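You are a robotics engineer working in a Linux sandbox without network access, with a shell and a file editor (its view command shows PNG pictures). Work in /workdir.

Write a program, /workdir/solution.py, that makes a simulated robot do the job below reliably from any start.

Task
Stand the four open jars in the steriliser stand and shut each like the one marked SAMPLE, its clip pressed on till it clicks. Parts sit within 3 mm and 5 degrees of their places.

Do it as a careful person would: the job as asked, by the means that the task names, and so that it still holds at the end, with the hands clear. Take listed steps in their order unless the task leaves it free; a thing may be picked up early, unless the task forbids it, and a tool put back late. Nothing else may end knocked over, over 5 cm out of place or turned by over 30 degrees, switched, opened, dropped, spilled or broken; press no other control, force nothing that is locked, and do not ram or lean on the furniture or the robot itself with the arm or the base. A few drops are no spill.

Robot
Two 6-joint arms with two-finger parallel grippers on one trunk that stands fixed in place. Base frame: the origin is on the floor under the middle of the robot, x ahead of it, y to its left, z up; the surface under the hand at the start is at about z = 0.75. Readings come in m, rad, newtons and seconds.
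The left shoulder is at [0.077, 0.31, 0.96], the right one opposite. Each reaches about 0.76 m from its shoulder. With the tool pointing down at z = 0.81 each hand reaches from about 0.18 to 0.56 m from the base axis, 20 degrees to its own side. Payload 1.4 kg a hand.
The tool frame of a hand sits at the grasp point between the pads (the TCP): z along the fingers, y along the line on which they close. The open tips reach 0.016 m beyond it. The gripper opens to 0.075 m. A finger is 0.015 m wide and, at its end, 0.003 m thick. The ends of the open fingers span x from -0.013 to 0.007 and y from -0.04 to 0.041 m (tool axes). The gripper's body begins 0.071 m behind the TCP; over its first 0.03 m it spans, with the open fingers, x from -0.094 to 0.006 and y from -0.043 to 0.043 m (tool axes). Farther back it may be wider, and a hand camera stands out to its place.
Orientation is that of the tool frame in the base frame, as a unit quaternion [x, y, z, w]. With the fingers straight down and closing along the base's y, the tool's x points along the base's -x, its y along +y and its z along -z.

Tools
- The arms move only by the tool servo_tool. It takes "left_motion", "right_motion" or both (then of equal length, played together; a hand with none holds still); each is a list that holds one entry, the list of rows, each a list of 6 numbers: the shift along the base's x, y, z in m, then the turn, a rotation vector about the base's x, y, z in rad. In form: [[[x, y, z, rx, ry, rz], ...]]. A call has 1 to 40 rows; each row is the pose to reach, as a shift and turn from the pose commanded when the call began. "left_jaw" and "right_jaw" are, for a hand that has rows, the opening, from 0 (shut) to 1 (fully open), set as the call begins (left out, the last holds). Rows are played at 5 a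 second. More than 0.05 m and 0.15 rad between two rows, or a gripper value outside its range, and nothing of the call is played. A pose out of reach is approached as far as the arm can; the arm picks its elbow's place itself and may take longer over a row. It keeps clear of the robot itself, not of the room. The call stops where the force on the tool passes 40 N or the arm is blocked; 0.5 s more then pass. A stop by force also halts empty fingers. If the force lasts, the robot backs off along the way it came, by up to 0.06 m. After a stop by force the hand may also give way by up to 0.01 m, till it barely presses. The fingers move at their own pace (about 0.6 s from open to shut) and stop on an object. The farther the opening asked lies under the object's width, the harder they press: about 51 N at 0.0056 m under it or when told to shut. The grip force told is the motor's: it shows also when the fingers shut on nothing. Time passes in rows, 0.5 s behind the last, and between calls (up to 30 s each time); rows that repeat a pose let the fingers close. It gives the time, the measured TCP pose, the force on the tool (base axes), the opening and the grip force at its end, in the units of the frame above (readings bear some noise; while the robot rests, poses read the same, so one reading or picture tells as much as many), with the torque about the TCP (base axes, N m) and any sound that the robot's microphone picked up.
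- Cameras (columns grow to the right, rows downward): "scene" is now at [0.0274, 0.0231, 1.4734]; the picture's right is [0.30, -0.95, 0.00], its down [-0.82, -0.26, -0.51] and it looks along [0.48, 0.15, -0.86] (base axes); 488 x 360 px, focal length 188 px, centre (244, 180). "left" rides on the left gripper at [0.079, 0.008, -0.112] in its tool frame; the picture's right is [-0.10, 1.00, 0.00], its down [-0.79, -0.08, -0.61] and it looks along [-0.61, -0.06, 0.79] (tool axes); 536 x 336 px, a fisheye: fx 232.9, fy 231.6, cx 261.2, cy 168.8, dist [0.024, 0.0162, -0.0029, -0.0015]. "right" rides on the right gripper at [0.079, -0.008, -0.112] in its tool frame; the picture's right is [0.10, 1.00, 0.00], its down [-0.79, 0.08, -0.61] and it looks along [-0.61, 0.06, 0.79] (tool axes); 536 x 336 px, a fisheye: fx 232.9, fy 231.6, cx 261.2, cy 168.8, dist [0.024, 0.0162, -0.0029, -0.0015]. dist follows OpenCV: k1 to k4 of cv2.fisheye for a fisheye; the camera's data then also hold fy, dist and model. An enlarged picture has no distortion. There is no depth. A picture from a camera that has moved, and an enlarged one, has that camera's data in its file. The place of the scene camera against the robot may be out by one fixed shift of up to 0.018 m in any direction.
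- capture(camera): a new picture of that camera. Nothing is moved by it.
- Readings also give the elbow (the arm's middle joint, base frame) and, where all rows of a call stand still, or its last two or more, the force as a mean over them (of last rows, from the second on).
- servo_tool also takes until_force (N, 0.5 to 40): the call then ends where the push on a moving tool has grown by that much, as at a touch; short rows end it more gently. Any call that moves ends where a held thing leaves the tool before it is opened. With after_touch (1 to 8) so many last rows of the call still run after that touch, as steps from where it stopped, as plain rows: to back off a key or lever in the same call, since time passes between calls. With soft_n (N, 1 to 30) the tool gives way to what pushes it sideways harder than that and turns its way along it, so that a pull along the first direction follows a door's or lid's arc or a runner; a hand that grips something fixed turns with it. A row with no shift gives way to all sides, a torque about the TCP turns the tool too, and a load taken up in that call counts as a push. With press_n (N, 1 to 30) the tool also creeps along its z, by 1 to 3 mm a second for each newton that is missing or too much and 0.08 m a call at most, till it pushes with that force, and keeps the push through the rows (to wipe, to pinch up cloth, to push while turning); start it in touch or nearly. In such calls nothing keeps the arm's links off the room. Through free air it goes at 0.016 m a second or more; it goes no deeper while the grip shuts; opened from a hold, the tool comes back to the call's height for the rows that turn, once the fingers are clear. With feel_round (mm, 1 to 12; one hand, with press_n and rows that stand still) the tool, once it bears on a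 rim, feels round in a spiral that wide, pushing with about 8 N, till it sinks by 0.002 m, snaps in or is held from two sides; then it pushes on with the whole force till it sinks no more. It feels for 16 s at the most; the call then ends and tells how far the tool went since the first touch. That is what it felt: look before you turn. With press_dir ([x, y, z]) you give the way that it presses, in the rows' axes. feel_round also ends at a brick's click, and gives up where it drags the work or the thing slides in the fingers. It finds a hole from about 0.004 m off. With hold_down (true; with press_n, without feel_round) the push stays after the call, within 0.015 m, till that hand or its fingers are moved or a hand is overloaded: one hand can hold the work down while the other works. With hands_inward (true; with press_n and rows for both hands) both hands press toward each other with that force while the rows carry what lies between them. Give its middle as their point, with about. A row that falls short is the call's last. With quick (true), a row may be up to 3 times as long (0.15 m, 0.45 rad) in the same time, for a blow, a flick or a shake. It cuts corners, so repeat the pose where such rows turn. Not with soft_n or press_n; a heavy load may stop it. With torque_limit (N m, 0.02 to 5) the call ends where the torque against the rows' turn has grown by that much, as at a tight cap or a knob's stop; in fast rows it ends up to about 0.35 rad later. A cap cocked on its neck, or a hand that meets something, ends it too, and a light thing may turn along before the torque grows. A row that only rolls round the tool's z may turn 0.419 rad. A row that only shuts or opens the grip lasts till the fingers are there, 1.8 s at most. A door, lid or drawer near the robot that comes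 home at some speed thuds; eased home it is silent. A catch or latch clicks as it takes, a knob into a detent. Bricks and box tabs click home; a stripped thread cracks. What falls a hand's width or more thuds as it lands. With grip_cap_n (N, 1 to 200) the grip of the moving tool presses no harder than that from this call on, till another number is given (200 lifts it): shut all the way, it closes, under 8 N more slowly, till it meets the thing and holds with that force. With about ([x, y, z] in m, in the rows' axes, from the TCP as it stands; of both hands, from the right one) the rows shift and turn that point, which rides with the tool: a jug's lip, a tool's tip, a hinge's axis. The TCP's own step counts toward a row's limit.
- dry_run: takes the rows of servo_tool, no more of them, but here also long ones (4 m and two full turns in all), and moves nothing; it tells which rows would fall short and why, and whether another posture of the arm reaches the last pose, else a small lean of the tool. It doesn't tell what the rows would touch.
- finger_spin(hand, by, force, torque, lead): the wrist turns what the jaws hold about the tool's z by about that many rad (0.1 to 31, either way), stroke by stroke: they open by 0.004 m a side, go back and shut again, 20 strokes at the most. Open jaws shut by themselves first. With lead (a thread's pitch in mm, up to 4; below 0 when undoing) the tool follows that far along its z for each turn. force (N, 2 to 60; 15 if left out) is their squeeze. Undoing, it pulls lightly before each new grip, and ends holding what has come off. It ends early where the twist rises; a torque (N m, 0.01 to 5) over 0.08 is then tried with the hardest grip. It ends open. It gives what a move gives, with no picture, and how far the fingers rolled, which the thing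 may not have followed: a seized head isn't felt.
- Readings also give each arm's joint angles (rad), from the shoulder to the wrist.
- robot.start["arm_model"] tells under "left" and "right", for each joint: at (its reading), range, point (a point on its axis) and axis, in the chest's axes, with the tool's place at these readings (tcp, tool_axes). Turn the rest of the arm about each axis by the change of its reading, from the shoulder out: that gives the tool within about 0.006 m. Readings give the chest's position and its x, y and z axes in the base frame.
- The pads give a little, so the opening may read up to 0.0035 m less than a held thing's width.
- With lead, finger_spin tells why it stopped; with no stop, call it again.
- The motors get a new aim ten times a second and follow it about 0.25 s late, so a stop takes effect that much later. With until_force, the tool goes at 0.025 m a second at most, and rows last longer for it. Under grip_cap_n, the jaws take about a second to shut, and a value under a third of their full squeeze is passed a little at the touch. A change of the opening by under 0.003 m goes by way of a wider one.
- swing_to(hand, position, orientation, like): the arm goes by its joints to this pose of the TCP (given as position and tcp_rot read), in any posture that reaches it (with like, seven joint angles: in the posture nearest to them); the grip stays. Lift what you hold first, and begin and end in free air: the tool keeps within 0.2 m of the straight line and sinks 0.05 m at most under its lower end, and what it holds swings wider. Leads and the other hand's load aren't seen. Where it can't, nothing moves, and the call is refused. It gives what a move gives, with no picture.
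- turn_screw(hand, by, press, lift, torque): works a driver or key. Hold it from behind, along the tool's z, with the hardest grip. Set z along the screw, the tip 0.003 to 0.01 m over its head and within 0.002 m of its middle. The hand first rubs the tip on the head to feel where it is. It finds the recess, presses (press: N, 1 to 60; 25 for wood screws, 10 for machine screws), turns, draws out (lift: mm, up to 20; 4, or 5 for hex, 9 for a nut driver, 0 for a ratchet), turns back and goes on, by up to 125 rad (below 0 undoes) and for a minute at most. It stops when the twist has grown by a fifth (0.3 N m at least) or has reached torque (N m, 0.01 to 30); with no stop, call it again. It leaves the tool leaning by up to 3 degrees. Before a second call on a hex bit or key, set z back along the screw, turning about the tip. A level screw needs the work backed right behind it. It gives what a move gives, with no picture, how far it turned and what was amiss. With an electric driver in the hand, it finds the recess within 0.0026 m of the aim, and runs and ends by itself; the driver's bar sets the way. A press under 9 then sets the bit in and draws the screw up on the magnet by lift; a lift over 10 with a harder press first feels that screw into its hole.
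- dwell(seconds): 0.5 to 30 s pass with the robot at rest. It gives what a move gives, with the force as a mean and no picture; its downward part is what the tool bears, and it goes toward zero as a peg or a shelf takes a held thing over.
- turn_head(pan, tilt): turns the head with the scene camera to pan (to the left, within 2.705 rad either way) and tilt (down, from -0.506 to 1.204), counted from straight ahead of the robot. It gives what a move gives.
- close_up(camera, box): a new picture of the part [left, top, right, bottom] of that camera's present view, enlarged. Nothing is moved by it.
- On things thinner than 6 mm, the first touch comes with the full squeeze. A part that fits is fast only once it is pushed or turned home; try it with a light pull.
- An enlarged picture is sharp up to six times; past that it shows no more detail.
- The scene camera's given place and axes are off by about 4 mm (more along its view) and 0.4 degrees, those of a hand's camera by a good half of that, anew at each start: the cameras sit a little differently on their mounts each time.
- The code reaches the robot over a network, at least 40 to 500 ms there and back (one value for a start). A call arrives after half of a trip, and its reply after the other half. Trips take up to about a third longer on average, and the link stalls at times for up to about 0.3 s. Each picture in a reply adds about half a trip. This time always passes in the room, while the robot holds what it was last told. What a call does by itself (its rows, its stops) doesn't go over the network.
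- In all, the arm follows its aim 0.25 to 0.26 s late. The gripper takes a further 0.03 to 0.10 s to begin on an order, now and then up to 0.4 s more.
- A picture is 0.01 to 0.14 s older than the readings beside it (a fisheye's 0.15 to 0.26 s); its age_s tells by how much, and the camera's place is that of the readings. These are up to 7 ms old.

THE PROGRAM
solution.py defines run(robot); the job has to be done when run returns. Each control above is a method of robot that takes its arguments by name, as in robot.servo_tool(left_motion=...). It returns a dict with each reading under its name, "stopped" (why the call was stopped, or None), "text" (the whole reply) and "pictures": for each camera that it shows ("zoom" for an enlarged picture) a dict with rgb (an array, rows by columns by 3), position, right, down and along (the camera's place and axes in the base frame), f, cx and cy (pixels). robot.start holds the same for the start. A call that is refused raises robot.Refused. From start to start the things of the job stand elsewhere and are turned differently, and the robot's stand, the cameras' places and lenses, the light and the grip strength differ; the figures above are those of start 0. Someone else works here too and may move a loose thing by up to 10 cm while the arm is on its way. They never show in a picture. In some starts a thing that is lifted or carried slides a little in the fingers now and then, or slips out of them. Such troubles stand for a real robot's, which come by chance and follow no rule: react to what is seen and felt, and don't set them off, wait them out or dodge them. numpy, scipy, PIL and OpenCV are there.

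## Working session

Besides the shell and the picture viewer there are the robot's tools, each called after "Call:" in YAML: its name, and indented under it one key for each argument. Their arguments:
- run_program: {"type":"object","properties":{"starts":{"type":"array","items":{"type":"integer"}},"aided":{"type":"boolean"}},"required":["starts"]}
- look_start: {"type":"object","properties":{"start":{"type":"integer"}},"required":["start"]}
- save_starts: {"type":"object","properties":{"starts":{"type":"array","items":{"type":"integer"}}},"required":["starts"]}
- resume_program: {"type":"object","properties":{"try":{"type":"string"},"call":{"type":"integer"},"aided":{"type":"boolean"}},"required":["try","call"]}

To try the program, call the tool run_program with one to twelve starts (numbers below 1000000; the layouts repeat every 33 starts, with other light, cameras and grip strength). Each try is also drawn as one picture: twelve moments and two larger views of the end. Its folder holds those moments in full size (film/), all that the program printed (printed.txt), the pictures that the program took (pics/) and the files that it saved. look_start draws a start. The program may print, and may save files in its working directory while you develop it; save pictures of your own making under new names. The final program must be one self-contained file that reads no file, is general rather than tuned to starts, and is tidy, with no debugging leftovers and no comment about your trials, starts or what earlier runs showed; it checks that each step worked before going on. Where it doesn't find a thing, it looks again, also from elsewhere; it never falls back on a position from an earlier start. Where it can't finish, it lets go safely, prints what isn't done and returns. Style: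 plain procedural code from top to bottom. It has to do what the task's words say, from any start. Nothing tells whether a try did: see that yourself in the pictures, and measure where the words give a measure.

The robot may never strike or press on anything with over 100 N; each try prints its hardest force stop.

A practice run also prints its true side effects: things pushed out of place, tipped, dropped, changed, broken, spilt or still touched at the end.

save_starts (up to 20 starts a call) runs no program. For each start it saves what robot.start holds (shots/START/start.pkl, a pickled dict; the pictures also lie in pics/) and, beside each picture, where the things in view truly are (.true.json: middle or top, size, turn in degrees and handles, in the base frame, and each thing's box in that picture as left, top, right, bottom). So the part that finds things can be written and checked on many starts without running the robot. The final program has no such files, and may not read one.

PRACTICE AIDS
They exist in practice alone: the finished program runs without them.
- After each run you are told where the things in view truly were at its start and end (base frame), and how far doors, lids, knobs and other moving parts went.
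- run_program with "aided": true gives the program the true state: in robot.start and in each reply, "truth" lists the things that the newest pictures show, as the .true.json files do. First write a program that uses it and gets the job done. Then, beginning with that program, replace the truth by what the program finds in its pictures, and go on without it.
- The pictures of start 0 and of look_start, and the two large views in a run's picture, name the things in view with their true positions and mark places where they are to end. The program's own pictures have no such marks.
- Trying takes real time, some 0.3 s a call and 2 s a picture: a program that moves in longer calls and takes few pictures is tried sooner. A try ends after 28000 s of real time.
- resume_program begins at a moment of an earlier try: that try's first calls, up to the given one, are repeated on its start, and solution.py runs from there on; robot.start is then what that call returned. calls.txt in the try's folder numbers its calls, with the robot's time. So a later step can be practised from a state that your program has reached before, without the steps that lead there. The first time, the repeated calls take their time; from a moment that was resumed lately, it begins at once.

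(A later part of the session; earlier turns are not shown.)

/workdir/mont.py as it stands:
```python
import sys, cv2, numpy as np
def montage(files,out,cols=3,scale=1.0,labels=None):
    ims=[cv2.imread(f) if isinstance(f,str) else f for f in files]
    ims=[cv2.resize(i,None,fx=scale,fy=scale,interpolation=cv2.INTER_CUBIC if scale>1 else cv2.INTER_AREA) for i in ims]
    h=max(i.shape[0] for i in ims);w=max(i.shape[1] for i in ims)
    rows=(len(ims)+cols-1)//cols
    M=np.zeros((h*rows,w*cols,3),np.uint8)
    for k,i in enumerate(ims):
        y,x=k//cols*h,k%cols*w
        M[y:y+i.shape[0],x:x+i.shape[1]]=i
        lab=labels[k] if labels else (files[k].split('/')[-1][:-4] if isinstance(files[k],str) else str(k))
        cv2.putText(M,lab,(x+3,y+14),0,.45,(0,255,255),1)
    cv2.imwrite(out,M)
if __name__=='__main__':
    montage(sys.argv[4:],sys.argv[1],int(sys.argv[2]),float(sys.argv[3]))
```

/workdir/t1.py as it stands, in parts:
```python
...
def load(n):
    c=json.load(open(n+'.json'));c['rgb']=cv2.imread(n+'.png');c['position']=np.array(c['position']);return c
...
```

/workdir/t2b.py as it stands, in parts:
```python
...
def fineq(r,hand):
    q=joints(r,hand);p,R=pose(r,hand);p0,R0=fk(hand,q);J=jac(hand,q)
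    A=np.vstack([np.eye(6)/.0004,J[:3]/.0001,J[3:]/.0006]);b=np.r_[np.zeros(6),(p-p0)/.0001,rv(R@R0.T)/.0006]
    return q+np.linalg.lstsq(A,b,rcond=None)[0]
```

View /workdir/pics/ortho24.png

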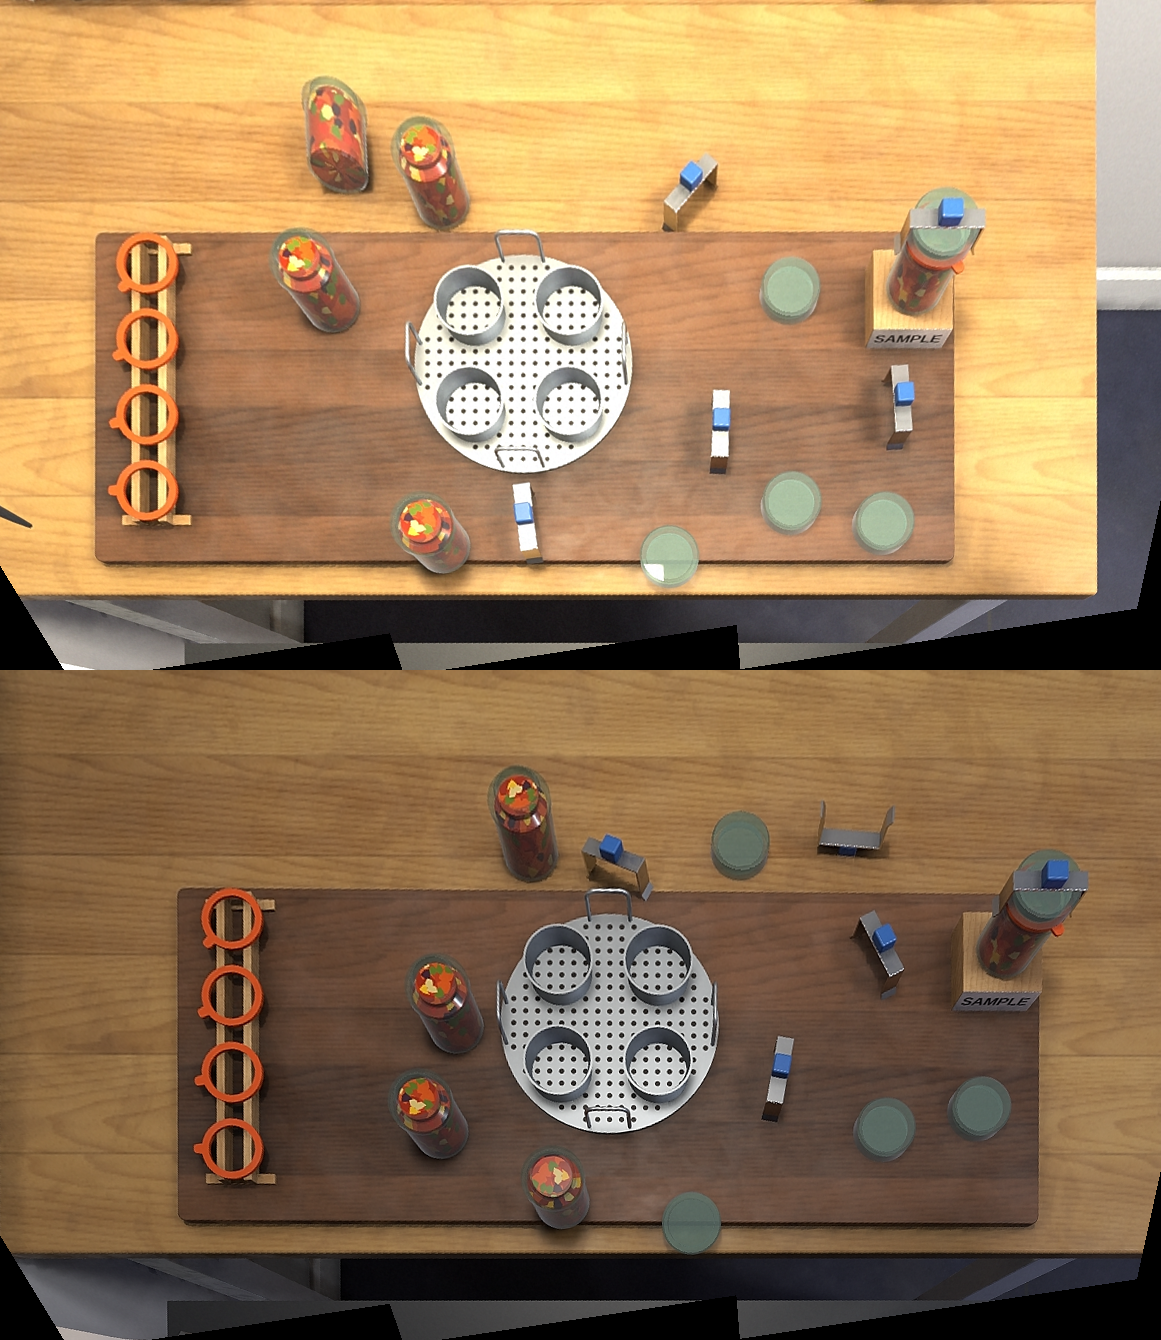

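View /workdir/pics/e2.png

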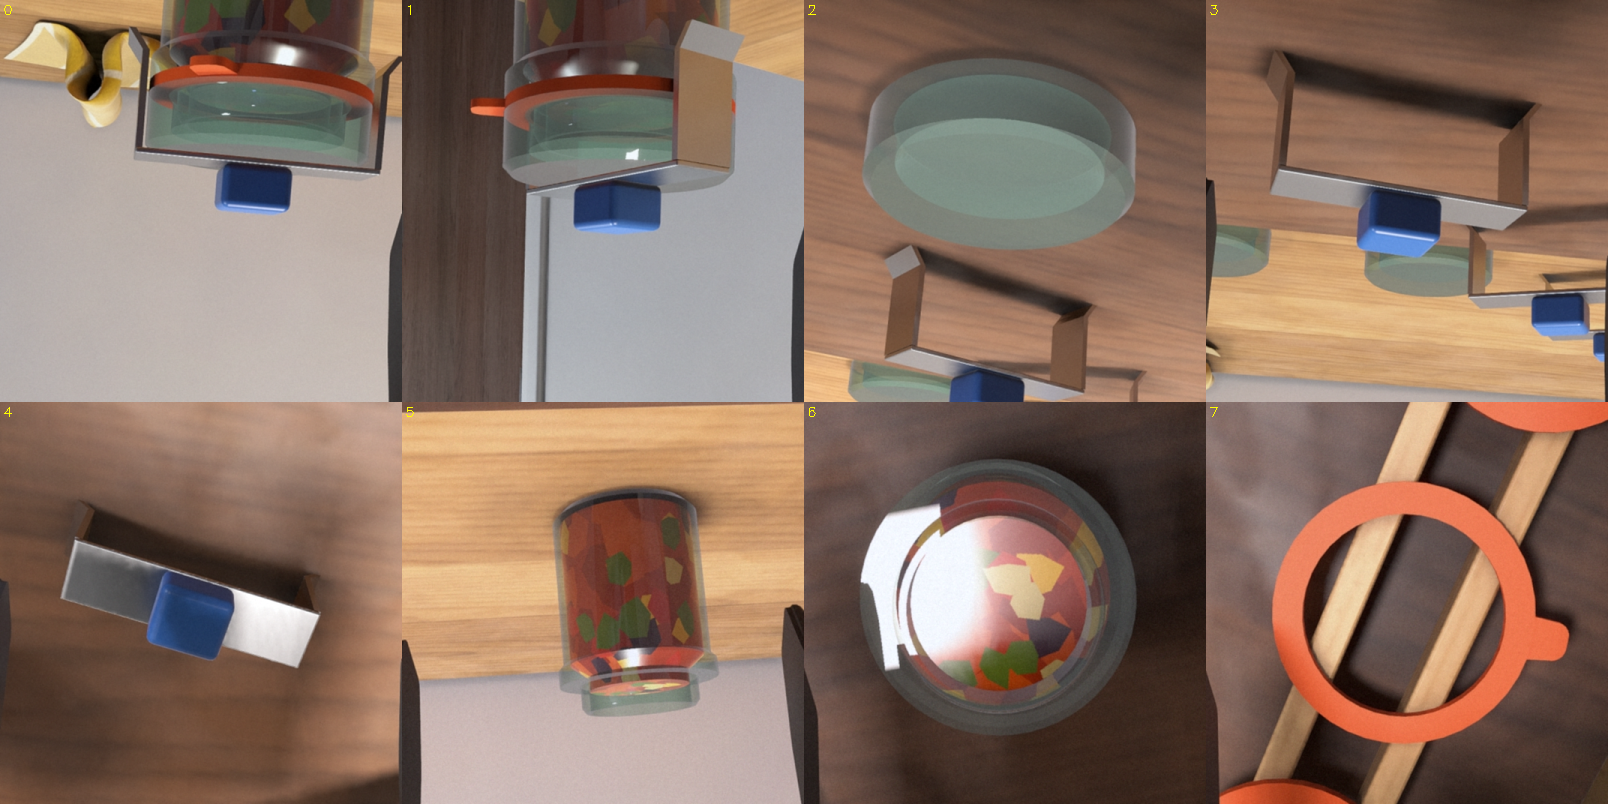

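```bash
cd /workdir; cat exp/e3.py; cat t2b.py | head -20; ls runs/011_start7; head -c 1500 runs/011_start7/calls.txt; python3 - <<'E'
import pickle
o=pickle.load(open('runs/011_start7/e3.pkl','rb'))
print(type(o),len(o)); print(o[0] if isinstance(o,list) else o.keys())
E
```

```text
def run(robot):
    out=[];hand='left'
    park(robot,'left')
    rng=np.random.default_rng(0)
    for p,t in (([.45,.11,.93],10),([.58,.11,.93],35)):
        p=np.array(p);q=ik(hand,p,lean(hand,p,t));r=jmove(robot,hand,q);out.append((q.copy(),lite(r),'go'))
        s=np.array([1,1,1,1,1,1.]);band=np.array([.012,.055,.04,.05,.042,.032]);st=np.array([.001,.002,.002,.003,.003,.003])
        for rep in range(2):
            s=-s*[1,1,1,1,1,1] if rep else np.array([1,1,-1,1,1,1.])
            q=q+s*band*(.8 if rep else 1.3);r=line(robot,hand,*fk(hand,q));out.append((q.copy(),lite(r),'rev'))
            for k in range(14):
                q=q+s*st;r=line(robot,hand,*fk(hand,q));out.append((q.copy(),lite(r),'st'))
            r=robot.dwell(seconds=2);out.append((q.copy(),lite(r),'dw'))
    pickle.dump(out,open('e3.pkl','wb'))
exec(open('exp/base.py').read())
def fineq(r,hand):
    q=joints(r,hand);p,R=pose(r,hand);p0,R0=fk(hand,q);J=jac(hand,q)
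    A=np.vstack([np.eye(6)/.0004,J[:3]/.0001,J[3:]/.0006]);b=np.r_[np.zeros(6),(p-p0)/.0001,rv(R@R0.T)/.0006]
    return q+np.linalg.lstsq(A,b,rcond=None)[0]
calls.txt
e3.pkl
film
film.png
pics
printed.txt
solution.py
1 1.1 s swing_to
2 9.6 s servo_tool
3 11.6 s servo_tool
4 12.4 s servo_tool
5 13.2 s servo_tool
6 14.1 s servo_tool
7 14.9 s servo_tool
8 15.7 s servo_tool
9 16.4 s servo_tool
10 17.2 s servo_tool
11 18.2 s servo_tool
12 18.9 s servo_tool
13 19.7 s servo_tool
14 20.5 s servo_tool
15 21.3 s servo_tool
16 22.1 s servo_tool
17 22.9 s servo_tool
18 23.6 s servo_tool
19 26.2 s dwell
20 27.0 s servo_tool
21 27.8 s servo_tool
22 28.6 s servo_tool
23 29.3 s servo_tool
24 30.1 s servo_tool
25 30.9 s servo_tool
26 31.7 s servo_tool
27 32.5 s servo_tool
28 33.2 s servo_tool
29 34.0 s servo_tool
30 34.8 s servo_tool
31 35.6 s servo_tool
32 36.4 s servo_tool
33 37.1 s servo_tool
34 37.9 s servo_tool
35 40.5 s dwell
36 43.6 s servo_tool
37 44.4 s servo_tool
38 45.1 s servo_tool
39 45.9 s servo_tool
40 46.7 s servo_tool
41 47.5 s servo_tool
42 48.3 s servo_tool
43 49.1 s servo_tool
44 49.9 s servo_tool
45 50.7 s servo_tool
46 51.5 s servo_tool
47 52.3 s servo_tool
48 53.1 s servo_tool
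49 53.9 s servo_tool
50 54.6 s servo_tool
51 55.4 s servo_tool
52 58.0 s dwell
53 58.8 s servo_tool
54 59.5 s servo_tool
55 60.3 s servo_tool
56 61.1 s servo_tool
57 61.9 s servo_tool
58 62.7 s servo_tool
59 63.5 s servo_tool
60 64.2 s servo_tool
61 65.0 s servo_tool
62 65.8 s servo_tool
63 66.6 s servo_tool
64 67.4 s servo_tool
65 68.2 s servo_tool
66 69.2 s servo_tool
67 69.9 s servo_tool
68 72.5 s dwell
<class 'list'> 66
(array([ 4.53338696e-01,  6.66797803e-01,  1.11706109e+00,  1.18320084e+00,
        1.57079633e+00, -2.77555756e-17]), {'stopped': None, 'text': "time_s: 11.6\nleft_position: [0.4418, 0.1189, 0.9335]\nleft_tcp_rot: [0.226, 0.971, -0.019, 0.073]\nleft_contact_force: [-10.9, 6.1, -3.1]\nleft_torque: [0.05, 0.15, -0.07]\nleft_gripper_width: 0.075\nleft_finger_force: 0.0\nleft_joint angles: [0.443, 0.641, 0.0, 1.148, 1.203, 1.566, -0.016]\nleft_elbow: [0.2209, 0.2241, 1.172]\nright_position: [0.3188, -0.098, 0.9782]\nright_tcp_rot: [-0.009, 1.0, 0.003, 0.005]\nright_contact_force: [0.2, 0.2, 0.8]\nright_torque: [-0.02, 0.0, 0.01]\nright_gripper_width: 0.075\nright_finger_force: 0.0\nright_joint angles: [0.59, 0.344, 0.0, 1.426, 1.36, 1.571, 0.572]\nright_elbow: [0.1509, -0.239, 1.2088]\nleft joints allow a turn about the tool's z of: [2.094, -2.094]\nchest position: [-0.0, 0.0002, 0.9599]\nchest axes: [[1.0, 0.0, 0.0], [0.0, 1.0, 0.0], [0.0, 0.0, 1.0]]\nhead pan, tilt: [0.349, 1.045]", 'time_s': 11.6, 'left_position': [0.4418, 0.1189, 0.9335], 'left_tcp_rot': [0.226, 0.971, -0.019, 0.073], 'left_contact_force': [-10.9, 6.1, -3.1], 'left_torque': [0.05, 0.15, -0.07], 'left_gripper_width': 0.075, 'left_finger_force': 0.0, 'left_joint angles': [0.443, 0.641, 0.0, 1.148, 1.203, 1.566, -0.016], 'left_elbow': [0.2209, 0.2241, 1.172], 'right_position': [0.3188,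 -0.098, 0.9782], 'right_tcp_rot': [-0.009, 1.0, 0.003, 0.005], 'right_contact_force': [0.2, 0.2, 0.8], 'right_torque': [-0.02, 0.0, 0.01], 'right_gripper_width': 0.075, 'right_finger_force': 0.0, 'right_joint angles': [0.59, 0.344, 0.0, 1.426, 1.36, 1.571, 0.572], 'right_elbow': [0.1509, -0.239, 1.2088], "left joints allow a turn about the tool's z of": [2.094, -2.094], 'chest position': [-0.0, 0.0002, 0.9599], 'chest axes': [[1.0, 0.0, 0.0], [0.0, 1.0, 0.0], [0.0, 0.0, 1.0]], 'head pan, tilt': [0.349, 1.045]}, 'go')
```

```bash
cd /workdir; python3 - <<'E'
import pickle
from t2b import *
o=pickle.load(open('runs/011_start7/e3.pkl','rb'))
prev=None
for q,r,k in o[:33]:
    m=fineq(r,'left')
    print(k,((q-m)*1e3).round().astype(int), '' if prev is None else ((m-prev)*1e3).round().astype(int))
    prev=m
E
```

```text
go [ 11  27 -30 -20   5  16] 
rev [ 13  22 -29  30  25  28] [ 14  76 -54  15  35  29]
st [ 13  24 -31  29  19  21] [ 1  0  0  4  9 10]
st [ 12  25 -26  25  17  21] [ 2  1 -7  7  5  3]
st [ 10  21 -13  14  16  21] [  3   6 -15  14   4   4]
st [ 11  23 -15  16  18  23] [0 0 0 1 2 1]
st [ 11  25 -18  20  16  17] [ 1 -1  1  0  5  9]
st [ 10  20 -15  17  15  18] [ 2  7 -5  6  4  2]
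st [ 10  21 -15  18  18  21] [ 0  1 -2  1  0  0]
st [ 12  24 -19  22  21  23] [ 0 -1  2 -1  0  1]
st [  7  26 -21  24  13  13] [ 5  0 -1  1 11 14]
st [  8  28 -23  28  14  16] [ 1  0  1 -1  2  0]
st [  9  27 -23  26  16  16] [ 0  3 -2  5  1  2]
st [ 10  27 -24  24  16  18] [ 0  2 -1  5  3  1]
st [ 11  28 -25  27  17  20] [ 1  1 -1  0  2  2]
st [ 10  23 -22  23  17  21] [ 2  8 -6  7  3  2]
dw [  9  23 -21  23  16  19] [ 0  0 -1  0  0  1]
rev [  0 -18   6 -14 -14  -5] [ 0 -4  5 -4 -3 -1]
st [  1 -20   8 -16 -15  -6] [-2  0  0  0 -2 -2]
st [  2 -20   8 -16 -14  -9] [-2 -2  2 -4 -4  0]
st [  1 -23  11 -19 -17 -12] [ 0  1 -1  0  0  0]
st [  0 -24  12 -21 -15 -15] [ 0 -1  0  0 -5  0]
st [ -1 -26  14 -24 -18 -18] [0 0 0 0 0 0]
st [ -1 -28  16 -23 -11 -19] [ -1   0   0  -4 -10  -2]
st [ -2 -29  17 -21 -14 -21] [ 0 -1  0 -5  1 -1]
st [ -4 -30  10 -20 -17 -24] [ 0 -1  9 -4  0  0]
st [ -4 -32  10 -18 -16 -16] [ -1   0   2  -5  -4 -10]
st [ -4 -34  12 -19 -17 -17] [ 0  0  0 -1 -2 -2]
st [ -5 -36  14 -22 -18 -15] [ 0  0  0  0 -3 -5]
st [ -6 -38  16 -25 -19 -16] [ 0  0  0  0 -2 -1]
st [ -7 -35  13 -20 -11 -13] [  0  -5   5  -8 -10  -6]
st [ -7 -37  15 -23 -13 -15] [-1  0  0  0 -2 -2]
dw [ -7 -37  15 -23 -13 -15] [0 0 0 0 0 0]
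```

```bash
cd /workdir; python3 - <<'E'
import pickle
from mont import montage
exec(open('exp/base.py').read())
res=pickle.load(open('pics/cal.pkl','rb'))
ims=[res[0][3]['rgb'][...,::-1].copy(),res[25][3]['rgb'][...,::-1].copy(),cv2.imread('shots/5/pics/000_left.png'),cv2.imread('shots/5/pics/000_right.png')]
montage(ims,'pics/m.png',2,1.2)
print(res[0][3]['f'],res[0][3]['cx'],res[0][3]['cy'])
E
```

```text
475.4 167.5 363.8
```

View /workdir/pics/m.png

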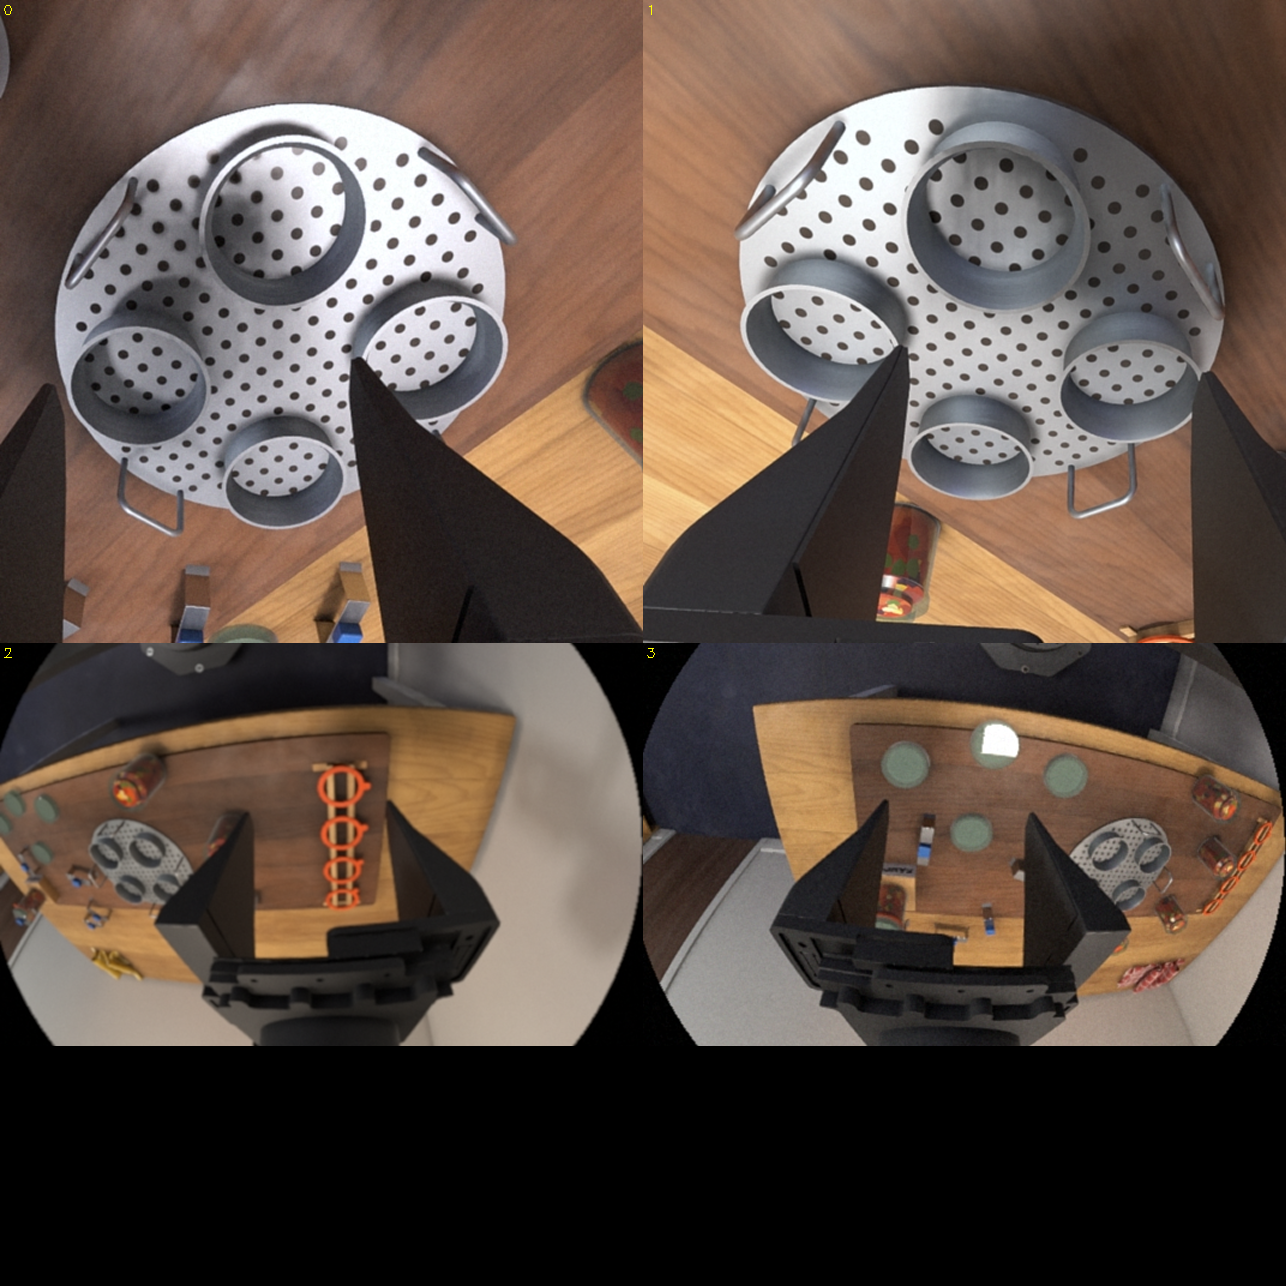

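```bash
mkdir -p /workdir/src; cd /workdir
cat > src/10_geometry.py <<'E'
"""Stand four jars in the steriliser stand and shut each with a ring, a lid and a clip.

The scene camera finds the parts. Each arm is calibrated on the stand's grid of holes.
The hand cameras measure every part before it is gripped, in the fingers, and once it is put down.
Poses are 4 x 4 matrices in the base frame; lengths are in metres and angles in radians.
"""
import cv2
import numpy as np
from scipy.optimize import least_squares
from scipy.spatial import cKDTree
from scipy.spatial.transform import Rotation

# ---------------------------------------------------------------- poses

DOWN = np.diag([-1.0, 1.0, -1.0, 1.0])


def shift(x=0.0, y=0.0, z=0.0):
    pose = np.eye(4)
    pose[:3, 3] = x, y, z
    return pose


def turn(axis, angle):
    i, j = {"x": (1, 2), "y": (2, 0), "z": (0, 1)}[axis]
    pose = np.eye(4)
    pose[i, i] = pose[j, j] = np.cos(angle)
    pose[j, i], pose[i, j] = np.sin(angle), -np.sin(angle)
    return pose


def as_pose(steps):
    """The poses of 6-vectors that hold a shift and a rotation vector."""
    steps = np.array(steps, float)
    poses = np.tile(np.eye(4), steps.shape[:-1] + (1, 1))
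    poses[..., :3, :3] = Rotation.from_rotvec(steps[..., 3:]).as_matrix()
    poses[..., :3, 3] = steps[..., :3]
    return poses


def step_between(start, end):
    """The shift and rotation vector, in base axes, that lead from one pose to another."""
    rotation = Rotation.from_matrix(end[:3, :3] @ start[:3, :3].T)
    return np.r_[end[:3, 3] - start[:3, 3], rotation.as_rotvec()]


def moved(poses, points):
    """Points given in the frame of each pose, in the outer frame."""
    return np.asarray(points) @ np.swapaxes(poses[..., :3, :3], -1, -2) + poses[..., None, :3, 3]


def upright(pose):
    """The pose turned about its origin by the least angle that makes its z point up."""
    axis = np.cross(pose[:3, 2], [0, 0, 1])
    angle = np.arccos(np.clip(pose[2, 2], -1, 1))
    result = as_pose(np.r_[pose[:3, 3], axis * angle / (np.linalg.norm(axis) + 1e-12)])
    result[:3, :3] = result[:3, :3] @ pose[:3, :3]
    return result


E
cat > src/20_arm.py <<'E'
# ---------------------------------------------------------------- arms

UPPER_ARM, FOREARM, ELBOW_OFFSET, WRIST_LINK = 0.264, 0.245, 0.06, 0.074
WRIST_TO_TCP = shift(0.044, 0, 0.1663)
JOINT_LOW = np.array([-2.5, -1.5, 0.42, -1.53, -1.5, -2.03])
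JOINT_HIGH = np.array([2.5, 2.0, 3.03, 1.53, 1.5, 2.03])
FULL_OPENING = 0.075
# Every joint ends a move turning the same way, so that its friction lag and backlash stay the same.
SENSE = np.array([1, 1, 1, -1, -1, 1])
RUN_UP = np.array([0.012, 0.02, 0.02, 0.025, 0.02, 0.02])
FRICTION_BAND = np.array([0.018, 0.062, 0.042, 0.05, 0.042, 0.036])
POSE_WEIGHTS = np.array([1, 1, 1, 0.05, 0.05, 0.03]) * 1000


def new_arm(name, start):
    side = 1 if name == "left" else -1
    arm = {"name": name, "side": side, "base": np.array([0.06, 0.3 * side, 0.96]),
           "origin": np.zeros(3), "offsets": np.zeros(6), "lag": SENSE * FRICTION_BAND * 0.45}
    take_readings(arm, start)
    arm["command"] = arm["joints"].copy()
    arm["mount"] = np.linalg.inv(forward(arm, arm["joints"])) @ camera_of(start["pictures"][name])["pose"]
    arm["lens"] = start["pictures"][name]
    return arm


def forward(arm, joints):
    """The tool pose as the robot reckons it from azimuth, shoulder, elbow, pitch, roll and spin."""
    azimuth, shoulder, elbow, pitch, roll, spin = joints
    return (shift(*arm["base"]) @ turn("z", azimuth) @ shift(x=0.02)
            @ turn("y", shoulder) @ shift(z=UPPER_ARM)
            @ turn("y", elbow - np.pi / 2) @ shift(FOREARM, 0, ELBOW_OFFSET)
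            @ turn("y", pitch - np.pi / 2) @ shift(z=-WRIST_LINK)
            @ turn("x", roll) @ turn("z", spin) @ DOWN @ WRIST_TO_TCP)


def tool_pose(arm, joints=None):
    """Where the tool truly is, by the arm's calibration."""
    joints = arm["joints"] if joints is None else joints
    return shift(*arm["origin"]) @ forward(arm, joints + arm["offsets"])


def joints_for(arm, poses):
    """The inverse of tool_pose for a stack of poses; out of reach, the elbow comes out straight."""
    wrists = poses @ np.linalg.inv(WRIST_TO_TCP) @ DOWN
    x, y, z = (wrists[:, :3, 3] - arm["base"] - arm["origin"]).T
    azimuth = np.arctan2(y, x)
    hands = Rotation.from_euler("z", -azimuth[:, None]) * Rotation.from_matrix(wrists[:, :3, :3])
    tilt, roll, spin = hands.as_euler("YXZ").T
    out, up = np.hypot(x, y) - 0.02 + WRIST_LINK * np.sin(tilt), z + WRIST_LINK * np.cos(tilt)
    lower = np.hypot(FOREARM, ELBOW_OFFSET)
    bend = np.arccos(np.clip((out**2 + up**2 - UPPER_ARM**2 - lower**2) / (2 * UPPER_ARM * lower), -1, 1))
    shoulder = np.arctan2(out, up) - np.arctan2(lower * np.sin(bend), UPPER_ARM + lower * np.cos(bend))
    elbow = bend + np.arctan2(ELBOW_OFFSET, FOREARM)
    return np.c_[azimuth, shoulder, elbow, tilt - shoulder - elbow + np.pi, roll, spin] - arm["offsets"]


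def room_in_joints(joints):
    return np.minimum(joints - JOINT_LOW, JOINT_HIGH - joints).min(axis=-1)


def tool_jacobian(arm, joints):
    pose = forward(arm, joints)
    return np.array([step_between(pose, forward(arm, joints + step)) for step in np.eye(6) * 1e-5]).T / 1e-5


def take_readings(arm, reply):
    """Note the opening and the joints; the finer reading of the TCP refines the rounded angles."""
    name, side = arm["name"], arm["side"]
    angles = np.delete(reply[name + "_joint angles"], 2)
    joints = (angles - [0, 0, 0, 0, np.pi / 2, 0]) * [-side, 1, 1, 1, side, side]
    rest = reply[name + "_position"] - forward(arm, joints)[:3, 3]
    levers = tool_jacobian(arm, joints)[:3]
    arm["joints"] = joints + levers.T @ np.linalg.solve(levers @ levers.T + 0.005 * np.eye(3), rest)
    arm["opening"] = reply[name + "_gripper_width"]


def anchor(robot, arm, joints):
    """Command these joints outright, so that later rows count from a known pose."""
    pose = forward(arm, joints)
    reply = robot.swing_to(hand=arm["name"], position=pose[:3, 3].tolist(),
                           orientation=Rotation.from_matrix(pose[:3, :3]).as_quat().tolist())
    arm["command"] = joints
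    take_readings(arm, reply)


def play(robot, arm, waypoints, pace=1.0, rest=0, opening=None, **options):
    """Command the joints through the waypoints, in rows short enough for the pace; gives the reply."""
    path = [arm["command"]]
    for joints in waypoints:
        step = step_between(forward(arm, path[-1]), forward(arm, joints))
        length = max(np.linalg.norm(step[:3]) / 0.04, np.linalg.norm(step[3:]) / 0.125)
        path += list(np.linspace(path[-1], joints, int(length / pace) + 2)[1:])
    path = path[1:] + [path[-1]] * rest
    if opening is not None:
        options[arm["name"] + "_jaw"] = float(np.clip(opening / FULL_OPENING, 0, 1))
    for first in range(0, len(path), 40):
        part, start = path[first:first + 40], forward(arm, arm["command"])
        options[arm["name"] + "_motion"] = [[step_between(start, forward(arm, q)).tolist() for q in part]]
        reply = robot.servo_tool(**options)
        arm["command"] = part[-1]
        take_readings(arm, reply)
        if reply["stopped"]:
            anchor(robot, arm, np.clip(arm["joints"], JOINT_LOW, JOINT_HIGH))
            break
    return reply


def one_way_step(arm, joints, target, sense, least):
    """The joint step nearest to the target in which each joint turns in its sense by at least so much."""
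    def error(sizes):
        return np.r_[step_between(tool_pose(arm, joints + sizes * sense), target) * POSE_WEIGHTS, sizes]
    return least_squares(error, least + 0.005, bounds=(least, np.inf), x_scale=0.01, ftol=1e-4).x * sense


def hover_joints(arm, pose, height):
    """Joints about this high over a pose, from which all joints reach the pose in their sense."""
    joints = joints_for(arm, pose[None])[0]
    return joints + one_way_step(arm, joints, shift(z=height) @ pose, -SENSE, RUN_UP)


def arrive(robot, arm, joints, by_way_of=(), **options):
    """Go to these joints after a short run-up, and note how far they lag their command."""
    aim = np.clip(joints + arm["lag"], JOINT_LOW, JOINT_HIGH)
    run_up = np.clip(aim - SENSE * (FRICTION_BAND + RUN_UP), JOINT_LOW - [0, 0, 0.1, 0, 0, 0], JOINT_HIGH)
    reply = play(robot, arm, [*by_way_of, run_up, run_up, run_up, aim], rest=3, **options)
    if not reply["stopped"]:
        arm["lag"] = arm["command"] - arm["joints"]
    return not reply["stopped"]


def creep(robot, arm, target, tolerance):
    """Come down on the target from a hover and nudge the tool till it is there; gives what is left."""
    for attempt in range(6):
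        miss = step_between(tool_pose(arm), target)[:3]
        if np.linalg.norm(miss[:2]) < tolerance and miss[2] > -tolerance:
            break
        far = miss[2] < -0.01
        aim = shift(z=0.003 if far else 0) @ target
        step = one_way_step(arm, arm["joints"], aim, SENSE, np.zeros(6))
        if play(robot, arm, [arm["command"] + step], pace=0.3, rest=2 if far else 1)["stopped"]:
            break
    return step_between(tool_pose(arm), target)[:3]


E
cat > src/30_camera.py <<'E'
# ---------------------------------------------------------------- pictures

def camera_of(picture, pose=None):
    """A picture as a pinhole camera, at the given pose or else at the one that came with it."""
    if pose is None:
        pose = shift(*picture["position"])
        axes = np.array([picture["right"], picture["down"], picture["along"]]).T
        pose[:3, :3] = Rotation.from_matrix(axes).as_matrix()
    return {"pose": pose, "f": picture["f"], "centre": np.array([picture["cx"], picture["cy"]]),
            "rgb": picture["rgb"]}


def project(camera, points):
    local = (points - camera["pose"][:3, 3]) @ camera["pose"][:3, :3]
    return local[..., :2] / np.maximum(local[..., 2:], 1e-3) * camera["f"] + camera["centre"]


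def on_level(camera, pixels, height):
    """The points at this height that the pixels show."""
    rays = np.c_[(pixels - camera["centre"]) / camera["f"], np.ones(len(pixels))] @ camera["pose"][:3, :3].T
    return camera["pose"][:3, 3] + rays * (height - camera["pose"][2, 3]) / rays[:, 2:]


def sample(image, pixels):
    pixels = (pixels - 0.5).astype(np.float32)
    return cv2.remap(image, pixels[..., 0], pixels[..., 1], cv2.INTER_LINEAR, borderMode=cv2.BORDER_REPLICATE)


def level_grid(xs, ys, height):
    return np.stack(np.broadcast_arrays(xs[:, None], ys[None, :], height), axis=-1)


def close_up(robot, name, lens, pose, middle, half):
    size = np.array(lens["rgb"].shape[1::-1])
    middle = np.clip(middle, half, size - half)
    box = np.r_[middle - half, middle + half].tolist()
    return camera_of(robot.close_up(camera=name, box=box)["pictures"]["zoom"], pose)


def scene_view(robot, scene, point, focal):
    """An enlarged scene picture round a point, with this focal length."""
    half = np.array(scene["rgb"].shape[1::-1]) / 2 * scene["f"] / focal
    return close_up(robot, "scene", scene, scene["pose"], project(scene, np.asarray(point)), half)


def hand_view(robot, arm, point, radius):
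    """An enlarged hand picture that shows this much round a point."""
    pose, lens = tool_pose(arm) @ arm["mount"], arm["lens"]
    local = (point - pose[:3, 3]) @ pose[:3, :3]
    aside = np.linalg.norm(local[:2]) + 1e-9
    middle = local[:2] / aside * np.arctan2(aside, local[2]) * lens["f"] + [lens["cx"], lens["cy"]]
    half = np.clip(np.arctan2(radius, np.linalg.norm(local)) * lens["f"], 45, 120)
    return close_up(robot, arm["name"], lens, pose, middle, np.array([half, half]))


E
python3 - <<'E'
import scipy,numpy,cv2,sys;print(scipy.__version__,numpy.__version__,cv2.__version__,sys.version)
import pickle
s=pickle.load(open('/workdir/shots/0/start.pkl','rb'))
p=s['pictures']['left'];print({k:v for k,v in p.items() if k!='rgb'})
E
```

```text
1.16.1 2.3.5 4.12.0 3.13.15 (main, Aug  5 2026, 12:25:43) [GCC 15.3.0]
{'position': array([0.1933, 0.4557, 1.126 ]), 'right': array([0.0809, 0.9967, 0.007 ]), 'down': array([ 0.7991, -0.0691,  0.5972]), 'along': array([ 0.5958, -0.0428, -0.802 ]), 'f': 232.9, 'cx': 261.2, 'cy': 168.8, 'fy': 231.6, 'dist': array([ 0.024 ,  0.0162, -0.0029, -0.0015]), 'model': 'fisheye', 'age_s': 0.204}
```

```bash
cd /workdir; python3 - <<'E'
import pickle,cv2
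from mont import montage
def pics(x):
    if isinstance(x,dict):
        if 'rgb' in x: return [x]
        return sum([pics(v) for v in x.values()],[])
    if isinstance(x,(list,tuple)): return sum([pics(v) for v in x],[])
    return []
a=pics(pickle.load(open('runs/010_start3/e2.pkl','rb')));b=pics(pickle.load(open('runs/010_start36/e2.pkl','rb')))
montage([cv2.resize(p['rgb'][80:460,120:480,::-1],None,fx=1.6,fy=1.6,interpolation=cv2.INTER_CUBIC) for p in (a[5],b[5])]+[b[6]['rgb'][...,::-1].copy()],'pics/m.png',3,1)
E
cat exp/e2.py
```

```text
def view(robot,hand,P,dist,tilt,head,half,out,off=(0,0,0)):
    a=np.arctan2(P[1]-.3*SIDE[hand],P[0]-.06)
    R=rz(a+np.radians(head))@ry(-np.radians(tilt))@DOWN
    look=R@[-.54,-.055*SIDE[hand],.84]
    p=np.array(P)-look*dist-R@[.079,.008*SIDE[hand],-.112]
    q=ik(hand,p,R)
    if q is None or (q<QLO).any() or (q>QHI).any(): print('no',P,q);return
    up=ik(hand,p+[0,0,.06],R)
    p0,R0=CMD[hand]
    if p0[2]<.93: line(robot,hand,p0+[0,0,.05])
    if up is not None and p[2]<.93: jmove(robot,hand,up)
    r=jmove(robot,hand,q,hold=3)
    t=time.time()
    out.append((hand,lite(r),q,zoom(robot,hand,handcam(r,hand),P,half)))
    out[-1][1]['real']=(t,time.time())
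def run(robot):
    out=[]
    park(robot,'right');park(robot,'left')
    view(robot,'right',[.465,-.28,.875],.21,52,0,55,out)
    view(robot,'right',[.465,-.28,.875],.21,52,-60,55,out)
    view(robot,'right',[.342,-.177,.77],.19,30,0,50,out)
    view(robot,'right',[.423,-.138,.785],.20,35,-20,55,out)
    view(robot,'right',[.423,-.138,.785],.20,-15,-20,55,out)
    p=np.array([.17,-.48,1.0]);jmove(robot,'right',ik('right',p,lean('right',p,0)))
    view(robot,'left',[.578,.218,.80],.21,45,20,60,out)
    view(robot,'left',[.337,.285,.836],.19,-25,0,50,out)
    view(robot,'left',[.348,.475,.777],.19,-25,0,55,out)
    pickle.dump(out,open('e2.pkl','wb'))
```

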